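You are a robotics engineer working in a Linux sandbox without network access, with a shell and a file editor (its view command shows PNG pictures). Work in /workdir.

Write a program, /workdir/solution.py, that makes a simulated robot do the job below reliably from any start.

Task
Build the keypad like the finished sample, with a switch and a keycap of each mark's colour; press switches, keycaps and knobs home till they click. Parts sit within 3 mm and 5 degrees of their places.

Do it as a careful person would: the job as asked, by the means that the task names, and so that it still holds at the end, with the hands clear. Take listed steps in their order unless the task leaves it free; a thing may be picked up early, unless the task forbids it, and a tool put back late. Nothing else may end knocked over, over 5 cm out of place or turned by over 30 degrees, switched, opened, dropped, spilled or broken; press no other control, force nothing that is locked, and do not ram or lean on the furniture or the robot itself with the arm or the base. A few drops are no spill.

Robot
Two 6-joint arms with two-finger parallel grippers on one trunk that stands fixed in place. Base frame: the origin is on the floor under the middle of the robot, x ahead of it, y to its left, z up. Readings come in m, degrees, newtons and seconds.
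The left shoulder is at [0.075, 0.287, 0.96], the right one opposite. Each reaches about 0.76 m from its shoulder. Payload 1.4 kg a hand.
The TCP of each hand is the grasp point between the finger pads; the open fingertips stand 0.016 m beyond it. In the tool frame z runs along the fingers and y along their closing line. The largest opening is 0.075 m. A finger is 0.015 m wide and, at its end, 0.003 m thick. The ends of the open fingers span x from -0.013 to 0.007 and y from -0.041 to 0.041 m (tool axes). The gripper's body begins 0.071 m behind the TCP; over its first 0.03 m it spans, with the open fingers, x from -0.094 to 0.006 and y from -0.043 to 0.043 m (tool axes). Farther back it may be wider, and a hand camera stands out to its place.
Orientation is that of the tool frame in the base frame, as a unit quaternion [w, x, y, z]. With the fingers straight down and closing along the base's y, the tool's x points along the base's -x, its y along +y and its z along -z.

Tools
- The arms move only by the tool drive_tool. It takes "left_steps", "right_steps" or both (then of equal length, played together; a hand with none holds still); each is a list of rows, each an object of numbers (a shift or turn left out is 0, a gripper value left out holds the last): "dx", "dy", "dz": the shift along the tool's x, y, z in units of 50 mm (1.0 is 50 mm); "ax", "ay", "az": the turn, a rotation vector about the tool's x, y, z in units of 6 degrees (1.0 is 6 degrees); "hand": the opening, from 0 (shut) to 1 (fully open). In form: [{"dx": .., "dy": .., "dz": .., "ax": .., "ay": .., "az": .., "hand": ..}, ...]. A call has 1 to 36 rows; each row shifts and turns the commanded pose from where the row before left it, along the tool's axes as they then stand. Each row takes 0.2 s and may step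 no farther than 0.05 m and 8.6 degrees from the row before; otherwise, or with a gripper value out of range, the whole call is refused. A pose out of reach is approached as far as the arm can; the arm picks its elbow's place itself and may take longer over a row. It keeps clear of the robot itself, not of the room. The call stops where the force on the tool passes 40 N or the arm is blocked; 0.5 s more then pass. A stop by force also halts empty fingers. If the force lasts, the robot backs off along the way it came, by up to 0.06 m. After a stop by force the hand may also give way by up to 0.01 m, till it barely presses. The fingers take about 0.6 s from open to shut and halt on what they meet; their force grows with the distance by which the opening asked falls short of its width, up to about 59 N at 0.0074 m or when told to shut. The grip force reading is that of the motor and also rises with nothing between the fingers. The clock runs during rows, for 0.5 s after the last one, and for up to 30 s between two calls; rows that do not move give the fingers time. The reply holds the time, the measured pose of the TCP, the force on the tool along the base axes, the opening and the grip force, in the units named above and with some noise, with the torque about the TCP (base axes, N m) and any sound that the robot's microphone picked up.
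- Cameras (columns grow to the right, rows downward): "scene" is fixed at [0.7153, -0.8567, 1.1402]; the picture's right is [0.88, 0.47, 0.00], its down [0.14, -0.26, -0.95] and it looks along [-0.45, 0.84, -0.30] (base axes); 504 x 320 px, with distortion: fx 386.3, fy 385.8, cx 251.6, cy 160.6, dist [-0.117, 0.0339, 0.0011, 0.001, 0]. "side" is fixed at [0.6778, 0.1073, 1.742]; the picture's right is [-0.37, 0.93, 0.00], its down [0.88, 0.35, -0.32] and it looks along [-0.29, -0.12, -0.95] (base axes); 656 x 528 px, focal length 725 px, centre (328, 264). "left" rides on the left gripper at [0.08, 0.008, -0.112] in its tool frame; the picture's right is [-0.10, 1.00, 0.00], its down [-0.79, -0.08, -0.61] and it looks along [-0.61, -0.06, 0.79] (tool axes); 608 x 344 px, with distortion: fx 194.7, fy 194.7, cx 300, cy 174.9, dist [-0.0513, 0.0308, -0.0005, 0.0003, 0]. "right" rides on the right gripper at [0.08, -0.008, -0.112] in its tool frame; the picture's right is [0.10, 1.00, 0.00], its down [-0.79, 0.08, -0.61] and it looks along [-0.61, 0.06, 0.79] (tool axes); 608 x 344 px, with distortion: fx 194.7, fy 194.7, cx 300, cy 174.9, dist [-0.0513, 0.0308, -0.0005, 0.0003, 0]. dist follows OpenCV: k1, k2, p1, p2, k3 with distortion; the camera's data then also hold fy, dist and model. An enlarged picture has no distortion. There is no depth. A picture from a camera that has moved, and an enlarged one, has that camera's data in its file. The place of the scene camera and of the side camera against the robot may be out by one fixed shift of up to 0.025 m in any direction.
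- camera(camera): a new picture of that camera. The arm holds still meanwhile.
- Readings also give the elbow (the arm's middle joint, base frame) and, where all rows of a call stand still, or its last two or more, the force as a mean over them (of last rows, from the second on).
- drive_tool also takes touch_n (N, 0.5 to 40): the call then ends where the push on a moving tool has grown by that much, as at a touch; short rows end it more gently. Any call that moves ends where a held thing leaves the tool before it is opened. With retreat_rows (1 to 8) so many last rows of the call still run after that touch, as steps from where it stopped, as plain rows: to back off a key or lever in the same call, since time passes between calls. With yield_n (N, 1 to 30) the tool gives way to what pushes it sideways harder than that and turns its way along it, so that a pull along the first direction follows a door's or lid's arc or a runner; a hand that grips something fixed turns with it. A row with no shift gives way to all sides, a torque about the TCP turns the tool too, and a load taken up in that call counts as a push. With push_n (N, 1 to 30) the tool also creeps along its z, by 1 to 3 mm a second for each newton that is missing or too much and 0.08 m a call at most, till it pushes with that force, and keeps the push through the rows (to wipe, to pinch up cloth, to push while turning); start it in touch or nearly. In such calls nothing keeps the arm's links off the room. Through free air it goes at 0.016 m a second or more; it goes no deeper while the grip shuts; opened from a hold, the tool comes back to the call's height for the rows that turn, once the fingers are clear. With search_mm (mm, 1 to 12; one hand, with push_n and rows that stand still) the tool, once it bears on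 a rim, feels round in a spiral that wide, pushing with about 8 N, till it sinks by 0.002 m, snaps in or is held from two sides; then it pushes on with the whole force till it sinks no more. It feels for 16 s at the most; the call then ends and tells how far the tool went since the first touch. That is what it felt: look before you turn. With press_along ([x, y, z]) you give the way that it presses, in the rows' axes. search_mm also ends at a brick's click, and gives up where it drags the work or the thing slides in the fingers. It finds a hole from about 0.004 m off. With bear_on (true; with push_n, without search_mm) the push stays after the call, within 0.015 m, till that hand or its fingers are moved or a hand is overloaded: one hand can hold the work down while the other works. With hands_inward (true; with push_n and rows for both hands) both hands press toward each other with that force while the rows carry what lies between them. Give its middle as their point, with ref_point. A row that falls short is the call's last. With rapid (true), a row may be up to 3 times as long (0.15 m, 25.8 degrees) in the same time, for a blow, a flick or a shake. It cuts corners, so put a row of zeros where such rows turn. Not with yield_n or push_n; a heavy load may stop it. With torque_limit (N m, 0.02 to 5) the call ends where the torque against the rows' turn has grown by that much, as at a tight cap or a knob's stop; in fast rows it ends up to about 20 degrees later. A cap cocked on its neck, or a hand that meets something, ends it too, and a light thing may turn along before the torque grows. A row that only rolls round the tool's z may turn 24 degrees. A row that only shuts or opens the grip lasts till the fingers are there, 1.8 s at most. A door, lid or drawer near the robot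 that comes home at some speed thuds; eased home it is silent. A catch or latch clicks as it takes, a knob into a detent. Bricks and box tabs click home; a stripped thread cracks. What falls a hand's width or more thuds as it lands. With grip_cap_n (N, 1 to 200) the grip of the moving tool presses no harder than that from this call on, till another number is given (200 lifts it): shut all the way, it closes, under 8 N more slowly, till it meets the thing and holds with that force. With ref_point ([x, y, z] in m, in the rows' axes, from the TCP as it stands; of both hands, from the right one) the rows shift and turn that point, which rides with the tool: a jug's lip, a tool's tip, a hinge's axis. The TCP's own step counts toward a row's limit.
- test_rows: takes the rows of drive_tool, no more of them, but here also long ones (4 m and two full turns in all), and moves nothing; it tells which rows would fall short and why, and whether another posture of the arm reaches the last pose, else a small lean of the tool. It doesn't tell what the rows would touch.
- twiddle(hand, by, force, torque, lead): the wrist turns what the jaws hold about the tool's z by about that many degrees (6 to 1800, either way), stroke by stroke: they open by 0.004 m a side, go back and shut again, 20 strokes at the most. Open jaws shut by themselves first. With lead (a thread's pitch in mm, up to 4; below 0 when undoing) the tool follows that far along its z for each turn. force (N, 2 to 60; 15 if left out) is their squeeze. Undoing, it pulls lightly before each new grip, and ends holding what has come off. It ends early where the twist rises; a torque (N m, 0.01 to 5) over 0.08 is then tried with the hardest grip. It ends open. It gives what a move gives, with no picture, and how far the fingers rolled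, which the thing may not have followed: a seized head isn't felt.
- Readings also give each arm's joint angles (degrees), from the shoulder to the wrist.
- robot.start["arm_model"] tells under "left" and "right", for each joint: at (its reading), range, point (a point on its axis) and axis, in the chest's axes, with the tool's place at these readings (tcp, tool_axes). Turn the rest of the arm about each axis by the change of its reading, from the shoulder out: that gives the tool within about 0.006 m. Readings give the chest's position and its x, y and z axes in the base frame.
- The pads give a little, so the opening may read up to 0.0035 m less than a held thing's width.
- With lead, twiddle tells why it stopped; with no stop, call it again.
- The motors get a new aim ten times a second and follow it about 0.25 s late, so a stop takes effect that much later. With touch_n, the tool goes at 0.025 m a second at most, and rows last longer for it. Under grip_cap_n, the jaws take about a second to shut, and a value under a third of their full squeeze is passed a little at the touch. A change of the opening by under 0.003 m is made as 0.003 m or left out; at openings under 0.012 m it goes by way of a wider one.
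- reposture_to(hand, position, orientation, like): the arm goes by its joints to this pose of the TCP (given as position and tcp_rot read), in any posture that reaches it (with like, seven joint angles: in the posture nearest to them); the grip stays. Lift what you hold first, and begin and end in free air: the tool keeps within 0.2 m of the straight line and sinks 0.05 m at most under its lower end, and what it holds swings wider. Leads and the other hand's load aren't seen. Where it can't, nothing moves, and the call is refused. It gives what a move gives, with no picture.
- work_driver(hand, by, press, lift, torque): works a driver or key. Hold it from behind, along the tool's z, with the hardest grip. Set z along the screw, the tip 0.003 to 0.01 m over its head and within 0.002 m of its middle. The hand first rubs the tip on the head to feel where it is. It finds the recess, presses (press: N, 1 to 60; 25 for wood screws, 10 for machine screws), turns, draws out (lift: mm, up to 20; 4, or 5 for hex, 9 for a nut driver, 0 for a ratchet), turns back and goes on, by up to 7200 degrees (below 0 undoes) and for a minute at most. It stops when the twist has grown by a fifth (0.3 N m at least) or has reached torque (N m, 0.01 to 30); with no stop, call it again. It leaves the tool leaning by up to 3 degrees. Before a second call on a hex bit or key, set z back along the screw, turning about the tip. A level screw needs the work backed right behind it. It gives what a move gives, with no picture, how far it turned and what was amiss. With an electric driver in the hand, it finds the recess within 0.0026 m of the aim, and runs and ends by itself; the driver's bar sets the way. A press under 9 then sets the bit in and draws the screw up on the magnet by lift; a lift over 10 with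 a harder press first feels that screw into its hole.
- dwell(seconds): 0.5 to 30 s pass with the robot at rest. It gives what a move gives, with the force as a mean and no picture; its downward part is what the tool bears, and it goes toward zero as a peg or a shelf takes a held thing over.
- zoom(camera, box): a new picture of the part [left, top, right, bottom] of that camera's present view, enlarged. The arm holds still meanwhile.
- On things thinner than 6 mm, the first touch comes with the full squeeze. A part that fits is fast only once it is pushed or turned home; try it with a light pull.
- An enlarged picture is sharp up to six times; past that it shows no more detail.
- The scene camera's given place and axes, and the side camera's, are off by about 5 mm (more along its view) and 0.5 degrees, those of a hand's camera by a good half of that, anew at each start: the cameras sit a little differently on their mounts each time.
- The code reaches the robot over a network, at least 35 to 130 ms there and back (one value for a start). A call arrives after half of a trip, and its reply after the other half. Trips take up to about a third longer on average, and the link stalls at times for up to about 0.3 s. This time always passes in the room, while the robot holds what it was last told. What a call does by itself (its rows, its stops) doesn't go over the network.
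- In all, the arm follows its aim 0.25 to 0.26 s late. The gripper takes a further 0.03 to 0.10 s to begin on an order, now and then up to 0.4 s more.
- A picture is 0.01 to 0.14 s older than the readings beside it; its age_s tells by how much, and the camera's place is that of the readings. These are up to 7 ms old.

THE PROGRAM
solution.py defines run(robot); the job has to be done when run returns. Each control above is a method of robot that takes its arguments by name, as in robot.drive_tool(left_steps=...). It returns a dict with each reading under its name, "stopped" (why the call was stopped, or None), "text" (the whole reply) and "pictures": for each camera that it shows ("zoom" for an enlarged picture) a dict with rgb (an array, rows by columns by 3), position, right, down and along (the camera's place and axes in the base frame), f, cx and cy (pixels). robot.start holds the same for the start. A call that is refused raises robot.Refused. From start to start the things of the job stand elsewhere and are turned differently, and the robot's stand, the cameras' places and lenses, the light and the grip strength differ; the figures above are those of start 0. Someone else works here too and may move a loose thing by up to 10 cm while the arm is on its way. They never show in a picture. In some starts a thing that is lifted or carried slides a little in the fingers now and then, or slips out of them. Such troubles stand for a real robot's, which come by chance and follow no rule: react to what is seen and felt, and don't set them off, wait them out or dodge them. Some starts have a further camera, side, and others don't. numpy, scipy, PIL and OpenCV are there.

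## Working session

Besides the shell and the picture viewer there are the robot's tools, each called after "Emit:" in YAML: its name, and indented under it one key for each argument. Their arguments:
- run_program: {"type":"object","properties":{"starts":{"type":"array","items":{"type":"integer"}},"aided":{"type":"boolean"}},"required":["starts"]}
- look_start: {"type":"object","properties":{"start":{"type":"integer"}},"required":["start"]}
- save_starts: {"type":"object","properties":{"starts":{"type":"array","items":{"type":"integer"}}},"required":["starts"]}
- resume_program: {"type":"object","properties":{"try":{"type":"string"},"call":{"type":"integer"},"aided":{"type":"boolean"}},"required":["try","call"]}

Start 0 reads:
time_s: 0.0
left_position: [0.2604, 0.0793, 0.9955]
left_tcp_rot: [-0.001, 0.001, 1.0, -0.003]
left_ft_force: [0.1, -0.3, 0.3]
left_torque: [-0.01, 0.02, -0.01]
left_width: 0.075
left_grasp_force: 0.0
left_joint angles: [41.9, 12.4, 0.0, 87.3, 80.1, 89.6, 41.8]
left_elbow: [0.1168, 0.2491, 1.2179]
right_position: [0.2546, -0.4723, 0.9672]
right_tcp_rot: [0.001, 0.002, 1.0, -0.006]
right_ft_force: [0.1, -0.3, -1.3]
right_torque: [-0.03, 0.0, 0.0]
right_width: 0.075
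right_grasp_force: 0.1
right_joint angles: [-35.5, 4.4, 0.0, 102.9, 72.2, 90.6, -35.4]
right_elbow: [0.0932, -0.323, 1.2229]
chest position: [-0.0, -0.0, 0.96]
chest axes: [[1.0, -0.0002, 0.0], [0.0002, 1.0, 0.0], [0.0, 0.0, 1.0]]
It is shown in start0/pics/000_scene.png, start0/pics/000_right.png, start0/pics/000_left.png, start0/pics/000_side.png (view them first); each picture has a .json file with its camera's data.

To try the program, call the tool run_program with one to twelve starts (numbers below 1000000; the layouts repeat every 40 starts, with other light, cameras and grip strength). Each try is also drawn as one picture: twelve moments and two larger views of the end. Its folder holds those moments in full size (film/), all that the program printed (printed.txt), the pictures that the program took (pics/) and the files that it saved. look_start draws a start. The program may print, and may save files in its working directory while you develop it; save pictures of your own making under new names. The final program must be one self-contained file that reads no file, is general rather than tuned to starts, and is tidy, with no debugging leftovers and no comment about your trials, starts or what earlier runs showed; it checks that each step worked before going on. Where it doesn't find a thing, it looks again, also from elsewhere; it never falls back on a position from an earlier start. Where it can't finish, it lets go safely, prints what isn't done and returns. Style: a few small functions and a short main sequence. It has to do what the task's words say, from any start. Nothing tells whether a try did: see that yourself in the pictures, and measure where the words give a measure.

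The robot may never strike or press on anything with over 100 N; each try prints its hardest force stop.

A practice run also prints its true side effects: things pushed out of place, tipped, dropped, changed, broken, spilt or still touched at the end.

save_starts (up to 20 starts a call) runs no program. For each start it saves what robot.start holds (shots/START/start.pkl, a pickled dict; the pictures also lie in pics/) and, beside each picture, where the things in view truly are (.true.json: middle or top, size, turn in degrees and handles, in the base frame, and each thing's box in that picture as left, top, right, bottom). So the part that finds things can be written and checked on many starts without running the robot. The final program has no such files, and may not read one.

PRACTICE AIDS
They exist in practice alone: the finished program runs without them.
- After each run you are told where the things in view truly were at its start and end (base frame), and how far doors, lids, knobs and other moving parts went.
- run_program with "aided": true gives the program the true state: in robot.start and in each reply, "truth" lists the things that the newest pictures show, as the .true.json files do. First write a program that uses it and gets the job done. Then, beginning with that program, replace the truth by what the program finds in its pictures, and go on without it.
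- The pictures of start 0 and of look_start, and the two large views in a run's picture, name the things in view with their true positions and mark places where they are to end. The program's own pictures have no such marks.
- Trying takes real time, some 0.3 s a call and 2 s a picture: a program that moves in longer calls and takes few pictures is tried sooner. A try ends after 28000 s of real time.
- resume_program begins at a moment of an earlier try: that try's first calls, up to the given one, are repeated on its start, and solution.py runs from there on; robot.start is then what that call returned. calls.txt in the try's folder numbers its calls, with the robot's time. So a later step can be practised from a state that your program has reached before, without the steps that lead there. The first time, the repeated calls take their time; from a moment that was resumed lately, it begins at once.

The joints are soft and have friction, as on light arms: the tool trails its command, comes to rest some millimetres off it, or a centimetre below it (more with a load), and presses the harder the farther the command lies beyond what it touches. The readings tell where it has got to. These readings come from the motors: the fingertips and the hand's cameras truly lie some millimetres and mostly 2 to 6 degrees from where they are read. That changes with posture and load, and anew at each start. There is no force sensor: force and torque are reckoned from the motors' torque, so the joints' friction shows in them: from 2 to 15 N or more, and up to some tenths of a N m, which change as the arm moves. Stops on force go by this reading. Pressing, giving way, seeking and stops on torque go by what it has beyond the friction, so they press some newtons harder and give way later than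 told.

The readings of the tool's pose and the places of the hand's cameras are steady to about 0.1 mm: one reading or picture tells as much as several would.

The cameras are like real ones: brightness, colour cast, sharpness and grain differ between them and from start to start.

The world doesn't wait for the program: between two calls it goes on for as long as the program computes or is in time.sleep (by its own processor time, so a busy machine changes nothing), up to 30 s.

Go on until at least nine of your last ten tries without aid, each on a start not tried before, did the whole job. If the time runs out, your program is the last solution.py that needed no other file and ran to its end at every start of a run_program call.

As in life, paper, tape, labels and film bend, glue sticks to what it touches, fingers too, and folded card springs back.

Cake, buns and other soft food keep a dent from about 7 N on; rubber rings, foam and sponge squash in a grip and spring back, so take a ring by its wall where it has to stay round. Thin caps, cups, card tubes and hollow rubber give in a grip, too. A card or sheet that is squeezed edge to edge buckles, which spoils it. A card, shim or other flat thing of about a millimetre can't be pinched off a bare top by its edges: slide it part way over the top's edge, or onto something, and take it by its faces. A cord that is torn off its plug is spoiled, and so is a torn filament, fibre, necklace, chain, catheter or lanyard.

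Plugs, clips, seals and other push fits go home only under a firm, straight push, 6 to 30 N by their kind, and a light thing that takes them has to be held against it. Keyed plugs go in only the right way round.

```bash
cd /workdir; ls -laR . | head -50; for f in start0/pics/*.json; do echo $f; cat $f; echo; done; nproc; free -g; python3 -V; python3 -c "import cv2, scipy, numpy; print(cv2.__version__, scipy.__version__, numpy.__version__)"
```

```text
.:
total 16
drwxr-xr-x  4 agent agent 4096 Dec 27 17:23 .
drwxr-xr-x 22 root  root  4096 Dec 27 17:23 ..
drwxr-xr-x  2 agent agent 4096 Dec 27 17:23 pics
drwxr-xr-x  3 agent agent 4096 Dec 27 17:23 start0

./pics:
total 8
drwxr-xr-x 2 agent agent 4096 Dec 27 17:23 .
drwxr-xr-x 4 agent agent 4096 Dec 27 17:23 ..

./start0:
total 12
drwxr-xr-x 3 agent agent 4096 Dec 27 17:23 .
drwxr-xr-x 4 agent agent 4096 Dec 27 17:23 ..
drwxr-xr-x 2 agent agent 4096 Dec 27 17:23 pics

./start0/pics:
total 1372
drwxr-xr-x 2 agent agent   4096 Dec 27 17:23 .
drwxr-xr-x 3 agent agent   4096 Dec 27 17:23 ..
-rw-r--r-- 1 agent agent    278 Jan  1  1970 000_left.json
-rw-r--r-- 1 agent agent 300091 Jan  1  1970 000_left.png
-rw-r--r-- 1 agent agent    275 Jan  1  1970 000_right.json
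-rw-r--r-- 1 agent agent 309705 Jan  1  1970 000_right.png
-rw-r--r-- 1 agent agent    273 Jan  1  1970 000_scene.json
-rw-r--r-- 1 agent agent 230054 Jan  1  1970 000_scene.png
-rw-r--r-- 1 agent agent    194 Jan  1  1970 000_side.json
-rw-r--r-- 1 agent agent 528519 Jan  1  1970 000_side.png
start0/pics/000_left.json
{"position": [0.1808, 0.0889, 1.1066], "right": [0.0997, 0.995, -0.0077], "down": [0.7873, -0.0742, 0.6121], "along": [0.6084, -0.0671, -0.7908], "f": 194.7, "cx": 300.0, "cy": 174.9, "fy": 194.7, "dist": [-0.0513, 0.0308, -0.0005, 0.0003, 0], "model": "radial", "age_s": 0.115}
start0/pics/000_right.json
{"position": [0.1743, -0.4783, 1.0791], "right": [-0.0945, 0.9954, -0.013], "down": [0.7858, 0.0826, 0.613], "along": [0.6112, 0.0478, -0.79], "f": 194.7, "cx": 300.0, "cy": 174.9, "fy": 194.7, "dist": [-0.0513, 0.0308, -0.0005, 0.0003, 0], "model": "radial", "age_s": 0.126}
start0/pics/000_scene.json
{"position": [0.7153, -0.8567, 1.1402], "right": [0.8828, 0.4697, 0.0], "down": [0.1408, -0.2647, -0.954], "along": [-0.4481, 0.8422, -0.2998], "f": 386.3, "cx": 251.6, "cy": 160.6, "fy": 385.8, "dist": [-0.117, 0.0339, 0.0011, 0.001, 0], "model": "radial", "age_s": 0.118}
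start0/pics/000_side.json
{"position": [0.6778, 0.1073, 1.742], "right": [-0.3688, 0.9295, 0.0], "down": [0.8821, 0.35, -0.3154], "along": [-0.2932, -0.1163, -0.949], "f": 725.3, "cx": 328.0, "cy": 264.0, "age_s": 0.129}
2
               total        used        free      shared  buff/cache   available
Mem:               3           0           3           0           0           3
Swap:              0           0           0
Python 3.13.15
4.12.0 1.16.1 2.3.5
```

View /workdir/start0/pics/000_scene.png

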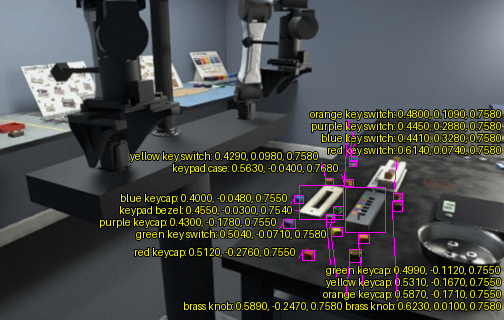

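View /workdir/start0/pics/000_side.png

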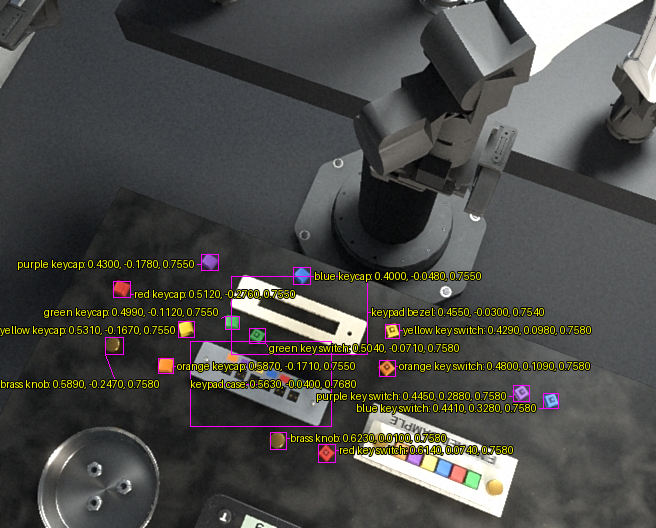

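View /workdir/start0/pics/000_left.png

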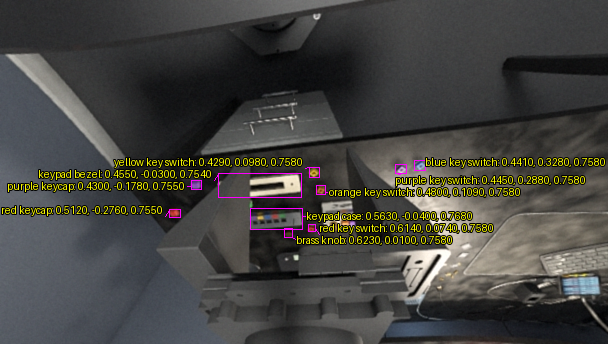

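View /workdir/start0/pics/000_right.png

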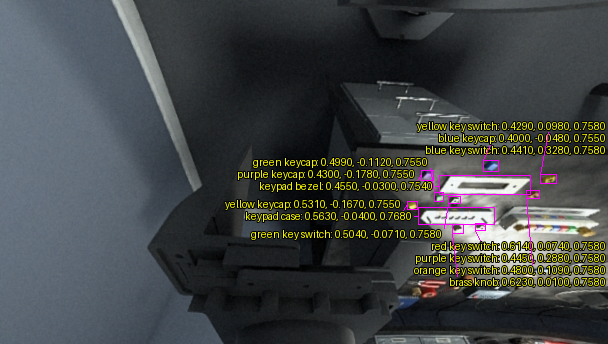

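Emit:
save_starts:
  starts: [0,1,2,3,4,5,6,7,8,9,10,11,12,13,14,15,16,17,18,19]

```text
shots/0: start.pkl, pics/000_scene.true.json, pics/000_right.true.json, pics/000_left.true.json, pics/000_side.true.json
shots/1: start.pkl, pics/000_scene.true.json, pics/000_right.true.json, pics/000_left.true.json, pics/000_side.true.json
shots/2: start.pkl, pics/000_scene.true.json, pics/000_right.true.json, pics/000_left.true.json, pics/000_side.true.json
shots/3: start.pkl, pics/000_scene.true.json, pics/000_right.true.json, pics/000_left.true.json, pics/000_side.true.json
shots/4: start.pkl, pics/000_scene.true.json, pics/000_right.true.json, pics/000_left.true.json, pics/000_side.true.json
shots/5: start.pkl, pics/000_scene.true.json, pics/000_right.true.json, pics/000_left.true.json, pics/000_side.true.json
shots/6: start.pkl, pics/000_scene.true.json, pics/000_right.true.json, pics/000_left.true.json, pics/000_side.true.json
shots/7: start.pkl, pics/000_scene.true.json, pics/000_right.true.json, pics/000_left.true.json, pics/000_side.true.json
shots/8: start.pkl, pics/000_scene.true.json, pics/000_right.true.json, pics/000_left.true.json, pics/000_side.true.json
shots/9: start.pkl, pics/000_scene.true.json, pics/000_right.true.json, pics/000_left.true.json, pics/000_side.true.json
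shots/10: start.pkl, pics/000_scene.true.json, pics/000_right.true.json, pics/000_left.true.json, pics/000_side.true.json
shots/11: start.pkl, pics/000_scene.true.json, pics/000_right.true.json, pics/000_left.true.json, pics/000_side.true.json
shots/12: start.pkl, pics/000_scene.true.json, pics/000_right.true.json, pics/000_left.true.json, pics/000_side.true.json
shots/13: start.pkl, pics/000_scene.true.json, pics/000_right.true.json, pics/000_left.true.json, pics/000_side.true.json
shots/14: start.pkl, pics/000_scene.true.json, pics/000_right.true.json, pics/000_left.true.json, pics/000_side.true.json
shots/15: start.pkl, pics/000_scene.true.json, pics/000_right.true.json, pics/000_left.true.json, pics/000_side.true.json
shots/16: start.pkl, pics/000_scene.true.json, pics/000_right.true.json, pics/000_left.true.json, pics/000_side.true.json
shots/17: start.pkl, pics/000_scene.true.json, pics/000_right.true.json, pics/000_left.true.json, pics/000_side.true.json
shots/18: start.pkl, pics/000_scene.true.json, pics/000_right.true.json, pics/000_left.true.json, pics/000_side.true.json
shots/19: start.pkl, pics/000_scene.true.json, pics/000_right.true.json, pics/000_left.true.json, pics/000_side.true.json
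```

```bash
cd /workdir; ls -R shots/0 shots/1; cat shots/0/pics/000_side.true.json; echo; python3 -c "
import pickle
d=pickle.load(open('shots/0/start.pkl','rb'))
for k,v in d.items():
    if k=='pictures':
        for c,p in v.items(): print(c,{a:(b if a!='rgb' else b.shape) for a,b in p.items()})
    else: print(k,repr(v))
"
```

```text
shots/0:
pics
start.pkl

shots/0/pics:
000_left.json
000_left.png
000_left.true.json
000_right.json
000_right.png
000_right.true.json
000_scene.json
000_scene.png
000_scene.true.json
000_side.json
000_side.png
000_side.true.json

shots/1:
pics
start.pkl

shots/1/pics:
000_left.json
000_left.png
000_left.true.json
000_right.json
000_right.png
000_right.true.json
000_scene.json
000_scene.png
000_scene.true.json
000_side.json
000_side.png
000_side.true.json
{"time_s": 0.0, "things": [{"name": "keypad case", "centre": [0.563, -0.04, 0.768], "size": [0.186, 0.048, 0.035], "yaw": -90.0, "tilt": 0, "foot_top_z": [0.75, 0.785], "box": [190, 341, 331, 426]}, {"name": "keypad bezel", "centre": [0.455, -0.03, 0.754], "size": [0.186, 0.048, 0.008], "yaw": -90.0, "tilt": 0, "foot_top_z": [0.75, 0.758], "box": [231, 276, 367, 354]}, {"name": "green key switch", "centre": [0.504, -0.071, 0.758], "size": [0.016, 0.016, 0.016], "yaw": 170.0, "tilt": 0, "foot_top_z": [0.75, 0.766], "box": [249, 328, 265, 343]}, {"name": "green keycap", "centre": [0.499, -0.112, 0.755], "size": [0.018, 0.018, 0.01], "yaw": 110.0, "tilt": 0, "foot_top_z": [0.75, 0.759], "box": [225, 316, 239, 329]}, {"name": "red key switch", "centre": [0.614, 0.074, 0.758], "size": [0.016, 0.016, 0.016], "yaw": 159.0, "tilt": 0, "foot_top_z": [0.75, 0.766], "box": [318, 444, 335, 462]}, {"name": "red keycap", "centre": [0.512, -0.276, 0.755], "size": [0.018, 0.018, 0.01], "yaw": 90.0,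 "tilt": 0, "foot_top_z": [0.75, 0.759], "box": [113, 281, 130, 297]}, {"name": "blue key switch", "centre": [0.441, 0.328, 0.758], "size": [0.016, 0.016, 0.016], "yaw": -141.0, "tilt": 0, "foot_top_z": [0.75, 0.766], "box": [543, 393, 558, 408]}, {"name": "blue keycap", "centre": [0.4, -0.048, 0.755], "size": [0.018, 0.018, 0.01], "yaw": 69.0, "tilt": 0, "foot_top_z": [0.75, 0.759], "box": [293, 267, 310, 284]}, {"name": "yellow key switch", "centre": [0.429, 0.098, 0.758], "size": [0.016, 0.016, 0.016], "yaw": -51.0, "tilt": 0, "foot_top_z": [0.75, 0.766], "box": [385, 324, 399, 338]}, {"name": "yellow keycap", "centre": [0.531, -0.167, 0.755], "size": [0.018, 0.018, 0.01], "yaw": -141.0, "tilt": 0, "foot_top_z": [0.75, 0.759], "box": [178, 321, 194, 337]}, {"name": "purple key switch", "centre": [0.445, 0.288, 0.758], "size": [0.016, 0.016, 0.016], "yaw": 52.0, "tilt": 0, "foot_top_z": [0.75, 0.766], "box": [513, 385, 529, 401]}, {"name": "purple keycap", "centre": [0.43, -0.178, 0.755], "size": [0.018, 0.018, 0.01], "yaw": 168.0, "tilt": 0, "foot_top_z": [0.75, 0.759], "box": [201, 254, 218, 270]}, {"name": "orange key switch", "centre": [0.48, 0.109, 0.758], "size": [0.016, 0.016, 0.016], "yaw": -29.0, "tilt": 0, "foot_top_z": [0.75, 0.766], "box": [379, 360, 395, 376]}, {"name": "orange keycap", "centre": [0.587, -0.171, 0.755], "size": [0.018, 0.018, 0.01], "yaw": 107.0, "tilt": 0, "foot_top_z": [0.75, 0.759], "box": [158, 358, 173, 373]}, {"name": "brass knob", "centre": [0.623, 0.01, 0.758], "size": [0.02, 0.02, 0.016], "yaw": -174.0, "tilt": 0, "foot_top_z": [0.75, 0.766], "box": [270, 432, 286, 449]}, {"name": "brass knob", "centre": [0.589, -0.247, 0.758], "size": [0.02, 0.02, 0.016], "yaw": -172.0, "tilt": 0, "foot_top_z": [0.75, 0.766], "box": [105, 337, 123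, 354]}]}
stopped None
text 'time_s: 0.0\nleft_position: [0.2604, 0.0793, 0.9955]\nleft_tcp_rot: [-0.001, 0.001, 1.0, -0.003]\nleft_ft_force: [0.1, -0.3, 0.3]\nleft_torque: [-0.01, 0.02, -0.01]\nleft_width: 0.075\nleft_grasp_force: 0.0\nleft_joint angles: [41.9, 12.4, 0.0, 87.3, 80.1, 89.6, 41.8]\nleft_elbow: [0.1168, 0.2491, 1.2179]\nright_position: [0.2546, -0.4723, 0.9672]\nright_tcp_rot: [0.001, 0.002, 1.0, -0.006]\nright_ft_force: [0.1, -0.3, -1.3]\nright_torque: [-0.03, 0.0, 0.0]\nright_width: 0.075\nright_grasp_force: 0.1\nright_joint angles: [-35.5, 4.4, 0.0, 102.9, 72.2, 90.6, -35.4]\nright_elbow: [0.0932, -0.323, 1.2229]\nchest position: [-0.0, -0.0, 0.96]\nchest axes: [[1.0, -0.0002, 0.0], [0.0002, 1.0, 0.0], [0.0, 0.0, 1.0]]'
time_s 0.0
left_position [0.2604, 0.0793, 0.9955]
left_tcp_rot [-0.001, 0.001, 1.0, -0.003]
left_ft_force [0.1, -0.3, 0.3]
left_torque [-0.01, 0.02, -0.01]
left_width 0.075
left_grasp_force 0.0
left_joint angles [41.9, 12.4, 0.0, 87.3, 80.1, 89.6, 41.8]
left_elbow [0.1168, 0.2491, 1.2179]
right_position [0.2546, -0.4723, 0.9672]
right_tcp_rot [0.001, 0.002, 1.0, -0.006]
right_ft_force [0.1, -0.3, -1.3]
right_torque [-0.03, 0.0, 0.0]
right_width 0.075
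right_grasp_force 0.1
right_joint angles [-35.5, 4.4, 0.0, 102.9, 72.2, 90.6, -35.4]
right_elbow [0.0932, -0.323, 1.2229]
chest position [-0.0, -0.0, 0.96]
chest axes [[1.0, -0.0002, 0.0], [0.0002, 1.0, 0.0], [0.0, 0.0, 1.0]]
scene {'position': array([ 0.7153, -0.8567,  1.1402]), 'right': array([0.8828, 0.4697, 0.    ]), 'down': array([ 0.1408, -0.2647, -0.954 ]), 'along': array([-0.4481,  0.8422, -0.2998]), 'f': 386.3, 'cx': 251.6, 'cy': 160.6, 'fy': 385.8, 'dist': array([-0.117 ,  0.0339,  0.0011,  0.001 ,  0.    ]), 'model': 'radial', 'age_s': 0.118, 'rgb': (320, 504, 3)}
right {'position': array([ 0.1743, -0.4783,  1.0791]), 'right': array([-0.0945,  0.9954, -0.013 ]), 'down': array([0.7858, 0.0826, 0.613 ]), 'along': array([ 0.6112,  0.0478, -0.79  ]), 'f': 194.7, 'cx': 300.0, 'cy': 174.9, 'fy': 194.7, 'dist': array([-0.0513,  0.0308, -0.0005,  0.0003,  0.    ]), 'model': 'radial', 'age_s': 0.126, 'rgb': (344, 608, 3)}
left {'position': array([0.1808, 0.0889, 1.1066]), 'right': array([ 0.0997,  0.995 , -0.0077]), 'down': array([ 0.7873, -0.0742,  0.6121]), 'along': array([ 0.6084, -0.0671, -0.7908]), 'f': 194.7, 'cx': 300.0, 'cy': 174.9, 'fy': 194.7, 'dist': array([-0.0513,  0.0308, -0.0005,  0.0003,  0.    ]), 'model': 'radial', 'age_s': 0.115, 'rgb': (344, 608, 3)}
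side {'position': array([0.6778, 0.1073, 1.742 ]), 'right': array([-0.3688,  0.9295,  0.    ]), 'down': array([ 0.8821,  0.35  , -0.3154]), 'along': array([-0.2932, -0.1163, -0.949 ]), 'f': 725.3, 'cx': 328.0, 'cy': 264.0, 'age_s': 0.129, 'rgb': (528, 656, 3)}
arm_model {'left': {'at': [41.88, 12.39, 0.0, 87.32, 80.07, 89.61, 41.78], 'range': [[-148.0, 173.0], [-88.0, 118.0], [0.0, 0.0], [2.0, 175.0], [-88.0, 88.0], [2.0, 178.0], [-118.0, 118.0]], 'point': [[0.06, 0.3, -0.0409], [0.0749, 0.2866, 0.0], [0.0749, 0.2866, 0.0], [0.117, 0.2488, 0.2579], [0.3044, 0.0808, 0.2757], [0.334, 0.0543, 0.2018], [0.3045, 0.0804, 0.1664]], 'axis': [[0.0, 0.0, -1.0], [0.6676, 0.7445, 0.0], [0.0, 0.0, 0.0], [0.6676, 0.7445, 0.0], [0.6676, 0.7445, 0.0], [0.7445, -0.6676, 0.0038], [0.0018, 0.0077, 1.0]], 'slides': [False, False, False, False, False, False, False], 'tcp': [0.2603, 0.0795, 0.0355], 'tool_axes': [[-1.0, 0.0018, 0.0018], [0.0017, 1.0, -0.0077], [-0.0018, -0.0077, -1.0]]}, 'right': {'at': [-35.51, 4.41, 0.0, 102.9, 72.2, 90.55, -35.38], 'range': [[-148.0, 173.0], [-88.0, 118.0], [0.0, 0.0], [2.0, 175.0], [-88.0, 88.0], [2.0, 178.0], [-118.0, 118.0]], 'point': [[0.06, -0.3, -0.0409], [0.0763, -0.3116, 0.0], [0.0763, -0.3116, 0.0], [0.0928, -0.3234, 0.2632], [0.2977, -0.4696, 0.2476], [0.3304, -0.493, 0.174], [0.2983, -0.4705, 0.1383]], 'axis': [[0.0, 0.0, 1.0], [0.5809, 0.814, 0.0], [0.0, 0.0, 0.0], [0.5809, 0.814, 0.0], [0.5809, 0.814, 0.0], [-0.8139, 0.5809, -0.0087], [0.0015, -0.0129, -0.9999]], 'slides': [False, False, False, False, False, False, False], 'tcp': [0.2545, -0.4721, 0.0073], 'tool_axes': [[-1.0, 0.0024, -0.0015], [0.0024, 0.9999, -0.0129], [0.0015, -0.0129, -0.9999]]}}
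```

```bash
cd /workdir; mkdir -p dev view; cat > dev/sheet.py <<'E'
import pickle, numpy as np, cv2, json, glob, os
for s in range(20):
    d=pickle.load(open(f'shots/{s}/start.pkl','rb'))
    print(s, list(d['pictures']), d['left_position'], d['right_position'], d['chest position'], d['pictures']['scene']['position'], d['pictures'].get('side',{}).get('position'), d['pictures']['left']['f'],d['pictures']['left']['rgb'].shape)
    th={}
    for f in glob.glob(f'shots/{s}/pics/*.true.json'):
        for t in json.load(open(f))['things']:
            th[(t['name'],tuple(t['centre']))]=t
    for k,t in sorted(th.items()):
        if 'key switch' in k[0] or 'keycap' in k[0]: continue
        print('    ',t['name'],t['centre'],t['size'],t['yaw'],t['foot_top_z'])
    print('    sw',[(k[0].split()[0],k[1][:2]) for k in sorted(th) if 'switch' in k[0]])
    print('    cap',[(k[0].split()[0],k[1][:2]) for k in sorted(th) if 'keycap' in k[0]])
E
python3 dev/sheet.py
```

```text
0 ['scene', 'right', 'left', 'side'] [0.2604, 0.0793, 0.9955] [0.2546, -0.4723, 0.9672] [-0.0, -0.0, 0.96] [ 0.7153 -0.8567  1.1402] [0.6778 0.1073 1.742 ] 194.7 (344, 608, 3)
     brass knob [0.589, -0.247, 0.758] [0.02, 0.02, 0.016] -172.0 [0.75, 0.766]
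     brass knob [0.623, 0.01, 0.758] [0.02, 0.02, 0.016] -174.0 [0.75, 0.766]
     keypad bezel [0.455, -0.03, 0.754] [0.186, 0.048, 0.008] -90.0 [0.75, 0.758]
     keypad case [0.563, -0.04, 0.768] [0.186, 0.048, 0.035] -90.0 [0.75, 0.785]
    sw [('blue', (0.441, 0.328)), ('green', (0.504, -0.071)), ('orange', (0.48, 0.109)), ('purple', (0.445, 0.288)), ('red', (0.614, 0.074)), ('yellow', (0.429, 0.098))]
    cap [('blue', (0.4, -0.048)), ('green', (0.499, -0.112)), ('orange', (0.587, -0.171)), ('purple', (0.43, -0.178)), ('red', (0.512, -0.276)), ('yellow', (0.531, -0.167))]
1 ['scene', 'right', 'left', 'side'] [0.2852, 0.1729, 0.9994] [0.3162, -0.1042, 0.969] [-0.0, -0.0001, 0.96] [0.9468 0.624  1.2279] [0.5537 0.1462 1.7428] 194.7 (344, 608, 3)
     brass knob [0.357, -0.054, 0.758] [0.02, 0.02, 0.016] 29.0 [0.75, 0.766]
     brass knob [0.469, 0.089, 0.758] [0.02, 0.02, 0.016] -150.0 [0.75, 0.766]
     keypad bezel [0.405, 0.07, 0.754] [0.186, 0.048, 0.008] -90.0 [0.75, 0.758]
     keypad case [0.562, 0.032, 0.768] [0.186, 0.048, 0.035] -78.0 [0.75, 0.785]
    sw [('blue', (0.482, -0.005)), ('green', (0.359, 0.242)), ('orange', (0.36, 0.402)), ('purple', (0.537, 0.186)), ('red', (0.404, 0.327)), ('yellow', (0.356, 0.117))]
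    cap [('blue', (0.434, 0.21)), ('green', (0.601, -0.159)), ('orange', (0.441, -0.08)), ('purple', (0.514, -0.116)), ('red', (0.485, 0.135)), ('yellow', (0.471, 0.036))]
2 ['scene', 'right', 'left', 'side'] [0.3461, 0.1894, 0.9693] [0.2609, -0.083, 1.0195] [0.0001, -0.0, 0.96] [0.5071 0.8352 1.0874] [ 0.4964 -0.0291  2.0653] 194.7 (344, 608, 3)
     brass knob [0.578, 0.03, 0.758] [0.02, 0.02, 0.016] -103.0 [0.75, 0.766]
     brass knob [0.598, -0.156, 0.758] [0.02, 0.02, 0.016] -167.0 [0.75, 0.766]
     keypad bezel [0.402, 0.077, 0.754] [0.186, 0.048, 0.008] -86.0 [0.75, 0.758]
     keypad case [0.551, 0.13, 0.768] [0.186, 0.048, 0.035] 153.0 [0.75, 0.785]
    sw [('blue', (0.415, -0.046)), ('green', (0.43, 0.208)), ('orange', (0.422, 0.35)), ('purple', (0.549, -0.009)), ('red', (0.373, 0.2)), ('yellow', (0.5, -0.035))]
    cap [('blue', (0.468, 0.039)), ('green', (0.438, -0.13)), ('orange', (0.526, 0.035)), ('purple', (0.479, -0.087)), ('red', (0.514, -0.211)), ('yellow', (0.353, -0.073))]
3 ['scene', 'right', 'left', 'side'] [0.3078, 0.1309, 1.0004] [0.3087, -0.1287, 1.0083] [0.0001, 0.0001, 0.9602] [1.0404 0.3661 1.2584] [ 0.5364 -0.0152  1.7454] 194.7 (344, 608, 3)
     brass knob [0.343, -0.082, 0.758] [0.02, 0.02, 0.016] -84.0 [0.75, 0.766]
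     brass knob [0.573, -0.279, 0.758] [0.02, 0.02, 0.016] 103.0 [0.75, 0.766]
     keypad bezel [0.416, -0.033, 0.754] [0.186, 0.048, 0.008] -99.0 [0.75, 0.758]
     keypad case [0.502, -0.021, 0.768] [0.186, 0.048, 0.035] -89.0 [0.75, 0.785]
    sw [('blue', (0.355, 0.1)), ('green', (0.401, 0.313)), ('orange', (0.352, 0.014)), ('purple', (0.564, 0.056)), ('red', (0.444, 0.174)), ('yellow', (0.386, 0.162))]
    cap [('blue', (0.484, -0.189)), ('green', (0.418, 0.117)), ('orange', (0.588, -0.195)), ('purple', (0.494, -0.288)), ('red', (0.608, -0.129)), ('yellow', (0.387, -0.174))]
4 ['scene', 'right', 'left', 'side'] [0.3054, 0.1314, 0.9694] [0.27, -0.4568, 0.9898] [0.0001, 0.0, 0.9599] [0.9274 0.5337 1.1238] [ 0.6031 -0.023   1.7417] 194.7 (344, 608, 3)
     brass knob [0.393, -0.296, 0.758] [0.02, 0.02, 0.016] -172.0 [0.75, 0.766]
     brass knob [0.414, -0.153, 0.758] [0.02, 0.02, 0.016] -7.0 [0.75, 0.766]
     keypad bezel [0.405, -0.03, 0.754] [0.186, 0.048, 0.008] -90.0 [0.75, 0.758]
     keypad case [0.551, -0.08, 0.768] [0.186, 0.048, 0.035] 105.0 [0.75, 0.785]
    sw [('blue', (0.397, 0.318)), ('green', (0.451, 0.105)), ('orange', (0.4, 0.209)), ('purple', (0.356, -0.107)), ('red', (0.497, 0.052)), ('yellow', (0.365, 0.196))]
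    cap [('blue', (0.456, -0.154)), ('green', (0.465, -0.066)), ('orange', (0.443, -0.3)), ('purple', (0.574, -0.25)), ('red', (0.453, -0.261)), ('yellow', (0.362, 0.126))]
5 ['scene', 'right', 'left', 'side'] [0.2888, 0.4258, 1.0149] [0.3239, -0.2262, 0.9692] [-0.0001, 0.0, 0.96] [1.0203 0.4274 1.2726] [0.6241 0.205  1.7201] 194.7 (344, 608, 3)
     brass knob [0.445, -0.31, 0.758] [0.02, 0.02, 0.016] 150.0 [0.75, 0.766]
     brass knob [0.471, -0.234, 0.758] [0.02, 0.02, 0.016] -162.0 [0.75, 0.766]
     keypad bezel [0.4, -0.094, 0.754] [0.186, 0.048, 0.008] -132.0 [0.75, 0.758]
     keypad case [0.54, -0.128, 0.768] [0.186, 0.048, 0.035] -93.0 [0.75, 0.785]
    sw [('blue', (0.418, 0.216)), ('green', (0.426, 0.161)), ('orange', (0.383, 0.239)), ('purple', (0.443, 0.076)), ('red', (0.385, 0.096)), ('yellow', (0.42, 0.116))]
    cap [('blue', (0.412, 0.035)), ('green', (0.374, -0.191)), ('orange', (0.458, -0.144)), ('purple', (0.563, 0.031)), ('red', (0.419, -0.199)), ('yellow', (0.337, -0.231))]
6 ['scene', 'right', 'left', 'side'] [0.2541, 0.097, 1.0204] [0.3031, -0.1384, 0.969] [-0.0, -0.0, 0.9601] [0.0423 0.7156 1.102 ] [0.6637 0.1053 1.6832] 194.7 (344, 608, 3)
     brass knob [0.404, -0.162, 0.758] [0.02, 0.02, 0.016] 72.0 [0.75, 0.766]
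     brass knob [0.594, -0.246, 0.758] [0.02, 0.02, 0.016] 60.0 [0.75, 0.766]
     keypad bezel [0.378, 0.127, 0.754] [0.186, 0.048, 0.008] 83.0 [0.75, 0.758]
     keypad case [0.574, -0.115, 0.768] [0.186, 0.048, 0.035] -85.0 [0.75, 0.785]
    sw [('blue', (0.356, -0.055)), ('green', (0.582, 0.022)), ('orange', (0.547, 0.058)), ('purple', (0.405, 0.27)), ('red', (0.448, 0.227)), ('yellow', (0.457, -0.099))]
    cap [('blue', (0.361, -0.141)), ('green', (0.502, 0.062)), ('orange', (0.406, -0.061)), ('purple', (0.437, -0.236)), ('red', (0.489, -0.154)), ('yellow', (0.422, -0.016))]
7 ['scene', 'right', 'left', 'side'] [0.2895, 0.1665, 1.0139] [0.3098, -0.1241, 0.9682] [0.0, 0.0001, 0.9602] [ 1.1497 -0.0875  1.1896] [0.3487 0.1122 1.7243] 194.7 (344, 608, 3)
     brass knob [0.534, -0.149, 0.758] [0.02, 0.02, 0.016] -24.0 [0.75, 0.766]
     brass knob [0.63, -0.033, 0.758] [0.02, 0.02, 0.016] 28.0 [0.75, 0.766]
     keypad bezel [0.493, 0.021, 0.754] [0.186, 0.048, 0.008] -93.0 [0.75, 0.758]
     keypad case [0.564, 0.029, 0.768] [0.186, 0.048, 0.035] -89.0 [0.75, 0.785]
    sw [('blue', (0.525, -0.106)), ('green', (0.488, 0.224)), ('orange', (0.429, 0.36)), ('purple', (0.476, 0.331)), ('red', (0.439, 0.305)), ('yellow', (0.631, 0.115))]
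    cap [('blue', (0.418, -0.075)), ('green', (0.627, 0.06)), ('orange', (0.644, -0.078)), ('purple', (0.383, 0.048)), ('red', (0.535, -0.23)), ('yellow', (0.417, -0.033))]
8 ['scene', 'right', 'left', 'side'] [0.2889, 0.1706, 1.0044] [0.2669, -0.0581, 0.9687] [-0.0001, 0.0, 0.9599] [0.0605 0.885  1.2283] [0.5196 0.1091 1.7224] 194.7 (344, 608, 3)
     brass knob [0.341, -0.008, 0.758] [0.02, 0.02, 0.016] 61.0 [0.75, 0.766]
     brass knob [0.46, 0.083, 0.758] [0.02, 0.02, 0.016] -166.0 [0.75, 0.766]
     keypad bezel [0.355, 0.12, 0.754] [0.186, 0.048, 0.008] -90.0 [0.75, 0.758]
     keypad case [0.526, -0.019, 0.768] [0.186, 0.048, 0.035] -94.0 [0.75, 0.785]
    sw [('blue', (0.334, 0.275)), ('green', (0.343, 0.451)), ('orange', (0.322, 0.35)), ('purple', (0.443, 0.224)), ('red', (0.345, 0.391)), ('yellow', (0.301, 0.066))]
    cap [('blue', (0.424, 0.163)), ('green', (0.468, 0.029)), ('orange', (0.426, -0.111)), ('purple', (0.443, -0.071)), ('red', (0.393, -0.065)), ('yellow', (0.421, 0.048))]
9 ['scene', 'right', 'left', 'side'] [0.3087, 0.2476, 1.0077] [0.2983, -0.3991, 0.9924] [-0.0, -0.0001, 0.96] [1.073  0.5055 1.2262] [0.6503 0.1709 1.7775] 194.7 (344, 608, 3)
     brass knob [0.3, 0.183, 0.758] [0.02, 0.02, 0.016] -36.0 [0.75, 0.766]
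     brass knob [0.306, 0.052, 0.758] [0.02, 0.02, 0.016] 159.0 [0.75, 0.766]
     keypad bezel [0.362, 0.089, 0.754] [0.186, 0.048, 0.008] -87.0 [0.75, 0.758]
     keypad case [0.508, 0.051, 0.768] [0.186, 0.048, 0.035] -105.0 [0.75, 0.785]
    sw [('blue', (0.357, 0.505)), ('green', (0.415, 0.145)), ('orange', (0.428, 0.089)), ('purple', (0.369, 0.335)), ('red', (0.329, 0.385)), ('yellow', (0.297, -0.036))]
    cap [('blue', (0.404, 0.26)), ('green', (0.572, -0.13)), ('orange', (0.416, -0.081)), ('purple', (0.317, 0.228)), ('red', (0.422, 0.008)), ('yellow', (0.333, 0.276))]
10 ['scene', 'right', 'left', 'side'] [0.2575, 0.0889, 1.0021] [0.3019, -0.1392, 0.9688] [-0.0001, 0.0001, 0.9599] [ 0.9874 -0.309   1.1   ] [0.3488 0.0099 1.7308] 194.7 (344, 608, 3)
     brass knob [0.362, -0.013, 0.758] [0.02, 0.02, 0.016] -11.0 [0.75, 0.766]
     brass knob [0.432, -0.127, 0.758] [0.02, 0.02, 0.016] -96.0 [0.75, 0.766]
     keypad bezel [0.305, 0.02, 0.754] [0.186, 0.048, 0.008] -90.0 [0.75, 0.758]
     keypad case [0.431, 0.046, 0.768] [0.186, 0.048, 0.035] 94.0 [0.75, 0.785]
    sw [('blue', (0.283, -0.114)), ('green', (0.303, 0.145)), ('orange', (0.362, 0.133)), ('purple', (0.338, 0.387)), ('red', (0.327, 0.236)), ('yellow', (0.292, 0.337))]
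    cap [('blue', (0.237, -0.097)), ('green', (0.385, -0.242)), ('orange', (0.27, -0.2)), ('purple', (0.25, 0.003)), ('red', (0.349, -0.107)), ('yellow', (0.477, -0.094))]
11 ['scene', 'right', 'left', 'side'] [0.2618, 0.0819, 1.0093] [0.2983, -0.1498, 0.9683] [-0.0002, -0.0001, 0.9601] [ 1.1605 -0.0965  1.0831] [ 0.5242 -0.1828  1.6677] 194.7 (344, 608, 3)
     brass knob [0.464, 0.223, 0.758] [0.02, 0.02, 0.016] -95.0 [0.75, 0.766]
     brass knob [0.486, -0.181, 0.758] [0.02, 0.02, 0.016] -60.0 [0.75, 0.766]
     keypad bezel [0.469, 0.103, 0.754] [0.186, 0.048, 0.008] -91.0 [0.75, 0.758]
     keypad case [0.575, 0.075, 0.768] [0.186, 0.048, 0.035] -92.0 [0.75, 0.785]
    sw [('blue', (0.522, 0.104)), ('green', (0.458, 0.319)), ('orange', (0.411, -0.064)), ('purple', (0.516, -0.023)), ('red', (0.483, 0.269)), ('yellow', (0.497, 0.355))]
    cap [('blue', (0.448, -0.017)), ('green', (0.516, -0.075)), ('orange', (0.636, -0.018)), ('purple', (0.415, -0.141)), ('red', (0.549, -0.194)), ('yellow', (0.595, -0.05))]
12 ['scene', 'right', 'left', 'side'] [0.2941, 0.1576, 1.0047] [0.3012, -0.1442, 1.0077] [0.0001, -0.0001, 0.96] [0.9625 0.5688 1.1974] [0.5805 0.0134 1.7008] 194.7 (344, 608, 3)
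     brass knob [0.413, -0.211, 0.758] [0.02, 0.02, 0.016] -152.0 [0.75, 0.766]
     brass knob [0.545, -0.075, 0.758] [0.02, 0.02, 0.016] -105.0 [0.75, 0.766]
     keypad bezel [0.405, 0.07, 0.754] [0.186, 0.048, 0.008] -90.0 [0.75, 0.758]
     keypad case [0.52, 0.07, 0.768] [0.186, 0.048, 0.035] -90.0 [0.75, 0.785]
    sw [('blue', (0.458, 0.026)), ('green', (0.455, 0.076)), ('orange', (0.397, 0.204)), ('purple', (0.45, 0.273)), ('red', (0.42, 0.402)), ('yellow', (0.394, 0.266))]
    cap [('blue', (0.499, -0.077)), ('green', (0.594, -0.094)), ('orange', (0.453, -0.027)), ('purple', (0.573, -0.024)), ('red', (0.569, -0.165)), ('yellow', (0.417, -0.079))]
13 ['scene', 'right', 'left', 'side'] [0.3209, 0.0999, 0.9682] [0.3125, -0.1186, 0.9685] [0.0, -0.0, 0.9602] [0.8    0.6727 1.2221] [0.6325 0.1605 1.7249] 194.7 (344, 608, 3)
     brass knob [0.345, -0.177, 0.758] [0.02, 0.02, 0.016] -11.0 [0.75, 0.766]
     brass knob [0.579, -0.038, 0.758] [0.02, 0.02, 0.016] 128.0 [0.75, 0.766]
     keypad bezel [0.42, -0.052, 0.754] [0.186, 0.048, 0.008] -110.0 [0.75, 0.758]
     keypad case [0.52, -0.03, 0.768] [0.186, 0.048, 0.035] -90.0 [0.75, 0.785]
    sw [('blue', (0.429, 0.243)), ('green', (0.439, 0.151)), ('orange', (0.347, 0.261)), ('purple', (0.417, 0.308)), ('red', (0.398, 0.123)), ('yellow', (0.367, 0.172))]
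    cap [('blue', (0.413, 0.081)), ('green', (0.57, -0.226)), ('orange', (0.429, -0.187)), ('purple', (0.589, -0.297)), ('red', (0.361, 0.133)), ('yellow', (0.556, -0.183))]
14 ['scene', 'right', 'left', 'side'] [0.2892, 0.4237, 0.967] [0.356, -0.2698, 0.969] [0.0001, -0.0001, 0.9599] [ 1.1028 -0.5268  1.1453] [0.69   0.0666 1.7839] 194.7 (344, 608, 3)
     brass knob [0.458, -0.077, 0.758] [0.02, 0.02, 0.016] -144.0 [0.75, 0.766]
     brass knob [0.62, -0.219, 0.758] [0.02, 0.02, 0.016] 78.0 [0.75, 0.766]
     keypad bezel [0.513, -0.146, 0.754] [0.186, 0.048, 0.008] 0.0 [0.75, 0.758]
     keypad case [0.592, -0.068, 0.768] [0.186, 0.048, 0.035] -170.0 [0.75, 0.785]
    sw [('blue', (0.413, 0.148)), ('green', (0.409, 0.077)), ('orange', (0.503, -0.228)), ('purple', (0.475, 0.092)), ('red', (0.401, 0.22)), ('yellow', (0.565, 0.014))]
    cap [('blue', (0.418, -0.031)), ('green', (0.509, -0.307)), ('orange', (0.645, -0.149)), ('purple', (0.549, -0.305)), ('red', (0.634, -0.331)), ('yellow', (0.488, 0.037))]
15 ['scene', 'right', 'left', 'side'] [0.3184, 0.0991, 0.9677] [0.2772, -0.1813, 1.0198] [0.0, 0.0001, 0.9599] [0.9839 0.5215 1.1495] [ 0.5545 -0.0951  1.7278] 194.7 (344, 608, 3)
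     brass knob [0.396, -0.231, 0.758] [0.02, 0.02, 0.016] 138.0 [0.75, 0.766]
     brass knob [0.447, -0.189, 0.758] [0.02, 0.02, 0.016] 146.0 [0.75, 0.766]
     keypad bezel [0.508, -0.056, 0.754] [0.186, 0.048, 0.008] -91.0 [0.75, 0.758]
     keypad case [0.57, -0.08, 0.768] [0.186, 0.048, 0.035] -90.0 [0.75, 0.785]
    sw [('blue', (0.406, 0.04)), ('green', (0.424, -0.001)), ('orange', (0.47, 0.243)), ('purple', (0.458, 0.014)), ('red', (0.428, 0.251)), ('yellow', (0.491, 0.295))]
    cap [('blue', (0.437, -0.071)), ('green', (0.454, -0.334)), ('orange', (0.552, -0.33)), ('purple', (0.555, -0.275)), ('red', (0.536, -0.198)), ('yellow', (0.629, 0.009))]
16 ['scene', 'right', 'left', 'side'] [0.3071, 0.1279, 0.9685] [0.3402, -0.1996, 0.9679] [-0.0, -0.0, 0.9601] [ 1.079  -0.1853  1.219 ] [0.4959 0.1423 1.7211] 194.7 (344, 608, 3)
     brass knob [0.408, -0.127, 0.758] [0.02, 0.02, 0.016] -146.0 [0.75, 0.766]
     brass knob [0.528, -0.036, 0.758] [0.02, 0.02, 0.016] -107.0 [0.75, 0.766]
     keypad bezel [0.341, 0.047, 0.754] [0.186, 0.048, 0.008] -88.0 [0.75, 0.758]
     keypad case [0.47, 0.02, 0.768] [0.186, 0.048, 0.035] -90.0 [0.75, 0.785]
    sw [('blue', (0.361, -0.113)), ('green', (0.5, -0.103)), ('orange', (0.526, 0.007)), ('purple', (0.307, 0.342)), ('red', (0.34, 0.252)), ('yellow', (0.398, 0.288))]
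    cap [('blue', (0.52, 0.122)), ('green', (0.554, -0.17)), ('orange', (0.501, -0.261)), ('purple', (0.492, -0.203)), ('red', (0.381, -0.227)), ('yellow', (0.401, -0.002))]
17 ['scene', 'right', 'left', 'side'] [0.3151, 0.2367, 0.9686] [0.2957, -0.4047, 0.9865] [0.0001, 0.0, 0.9599] [1.0507 0.5718 1.1149] [0.5037 0.2289 1.7836] 194.7 (344, 608, 3)
     brass knob [0.417, -0.104, 0.758] [0.02, 0.02, 0.016] 36.0 [0.75, 0.766]
     brass knob [0.512, -0.024, 0.758] [0.02, 0.02, 0.016] 108.0 [0.75, 0.766]
     keypad bezel [0.405, 0.12, 0.754] [0.186, 0.048, 0.008] -90.0 [0.75, 0.758]
     keypad case [0.509, 0.145, 0.768] [0.186, 0.048, 0.035] -94.0 [0.75, 0.785]
    sw [('blue', (0.574, 0.158)), ('green', (0.4, 0.45)), ('orange', (0.426, 0.35)), ('purple', (0.571, 0.228)), ('red', (0.43, 0.246)), ('yellow', (0.575, 0.085))]
    cap [('blue', (0.349, 0.057)), ('green', (0.565, -0.067)), ('orange', (0.607, -0.018)), ('purple', (0.501, -0.114)), ('red', (0.413, -0.054)), ('yellow', (0.383, 0.284))]
18 ['scene', 'right', 'left', 'side'] [0.2536, 0.0978, 1.0077] [0.3311, -0.2135, 0.9689] [0.0001, -0.0, 0.9603] [ 1.0409 -0.2612  1.0826] [0.5658 0.0784 1.6484] 194.7 (344, 608, 3)
     brass knob [0.394, -0.276, 0.758] [0.02, 0.02, 0.016] 42.0 [0.75, 0.766]
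     brass knob [0.477, 0.1, 0.758] [0.02, 0.02, 0.016] 155.0 [0.75, 0.766]
     keypad bezel [0.405, 0.02, 0.754] [0.186, 0.048, 0.008] -90.0 [0.75, 0.758]
     keypad case [0.534, -0.113, 0.768] [0.186, 0.048, 0.035] -100.0 [0.75, 0.785]
    sw [('blue', (0.357, 0.009)), ('green', (0.435, 0.172)), ('orange', (0.357, 0.077)), ('purple', (0.371, -0.135)), ('red', (0.405, 0.247)), ('yellow', (0.433, -0.113))]
    cap [('blue', (0.34, 0.161)), ('green', (0.521, 0.032)), ('orange', (0.467, 0.049)), ('purple', (0.457, 0.008)), ('red', (0.433, -0.195)), ('yellow', (0.552, 0.097))]
19 ['scene', 'right', 'left', 'side'] [0.3262, 0.2233, 0.9674] [0.2843, -0.4249, 0.9652] [0.0001, 0.0002, 0.96] [ 1.2253 -0.3017  1.0649] [ 0.7334 -0.0056  1.7605] 194.7 (344, 608, 3)
     brass knob [0.402, -0.103, 0.758] [0.02, 0.02, 0.016] 52.0 [0.75, 0.766]
     brass knob [0.58, 0.11, 0.758] [0.02, 0.02, 0.016] 72.0 [0.75, 0.766]
     keypad bezel [0.387, 0.187, 0.754] [0.186, 0.048, 0.008] -95.0 [0.75, 0.758]
     keypad case [0.52, 0.12, 0.768] [0.186, 0.048, 0.035] -90.0 [0.75, 0.785]
    sw [('blue', (0.451, 0.248)), ('green', (0.455, 0.118)), ('orange', (0.582, 0.15)), ('purple', (0.37, 0.316)), ('red', (0.419, 0.451)), ('yellow', (0.405, 0.352))]
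    cap [('blue', (0.479, -0.005)), ('green', (0.465, -0.135)), ('orange', (0.434, -0.058)), ('purple', (0.366, -0.005)), ('red', (0.436, 0.028)), ('yellow', (0.458, 0.193))]
```

```bash
cd /workdir; cat > dev/sheet2.py <<'E'
import pickle, numpy as np, cv2, json, glob, os,sys
def sheet(starts,cam,name,cols=3):
    ims=[]
    for s in starts:
        d=pickle.load(open(f'shots/{s}/start.pkl','rb'))
        if cam not in d['pictures']: continue
        im=d['pictures'][cam]['rgb'][:,:,::-1].copy()
        cv2.putText(im,str(s),(5,25),0,0.9,(0,255,255),2)
        ims.append(im)
    H=max(i.shape[0] for i in ims);W=max(i.shape[1] for i in ims)
    ims=[cv2.copyMakeBorder(i,0,H-i.shape[0],0,W-i.shape[1],0) for i in ims]
    while len(ims)%cols: ims.append(np.zeros_like(ims[0]))
    cv2.imwrite(name,np.vstack([np.hstack(ims[i:i+cols]) for i in range(0,len(ims),cols)]))
sheet(range(6),'side','view/side_a.png')
sheet(range(6,12),'side','view/side_b.png')
sheet(range(12,20),'side','view/side_c.png')
sheet(range(12),'scene','view/scene_a.png')
E
python3 dev/sheet2.py
```

```text
(no output)
```

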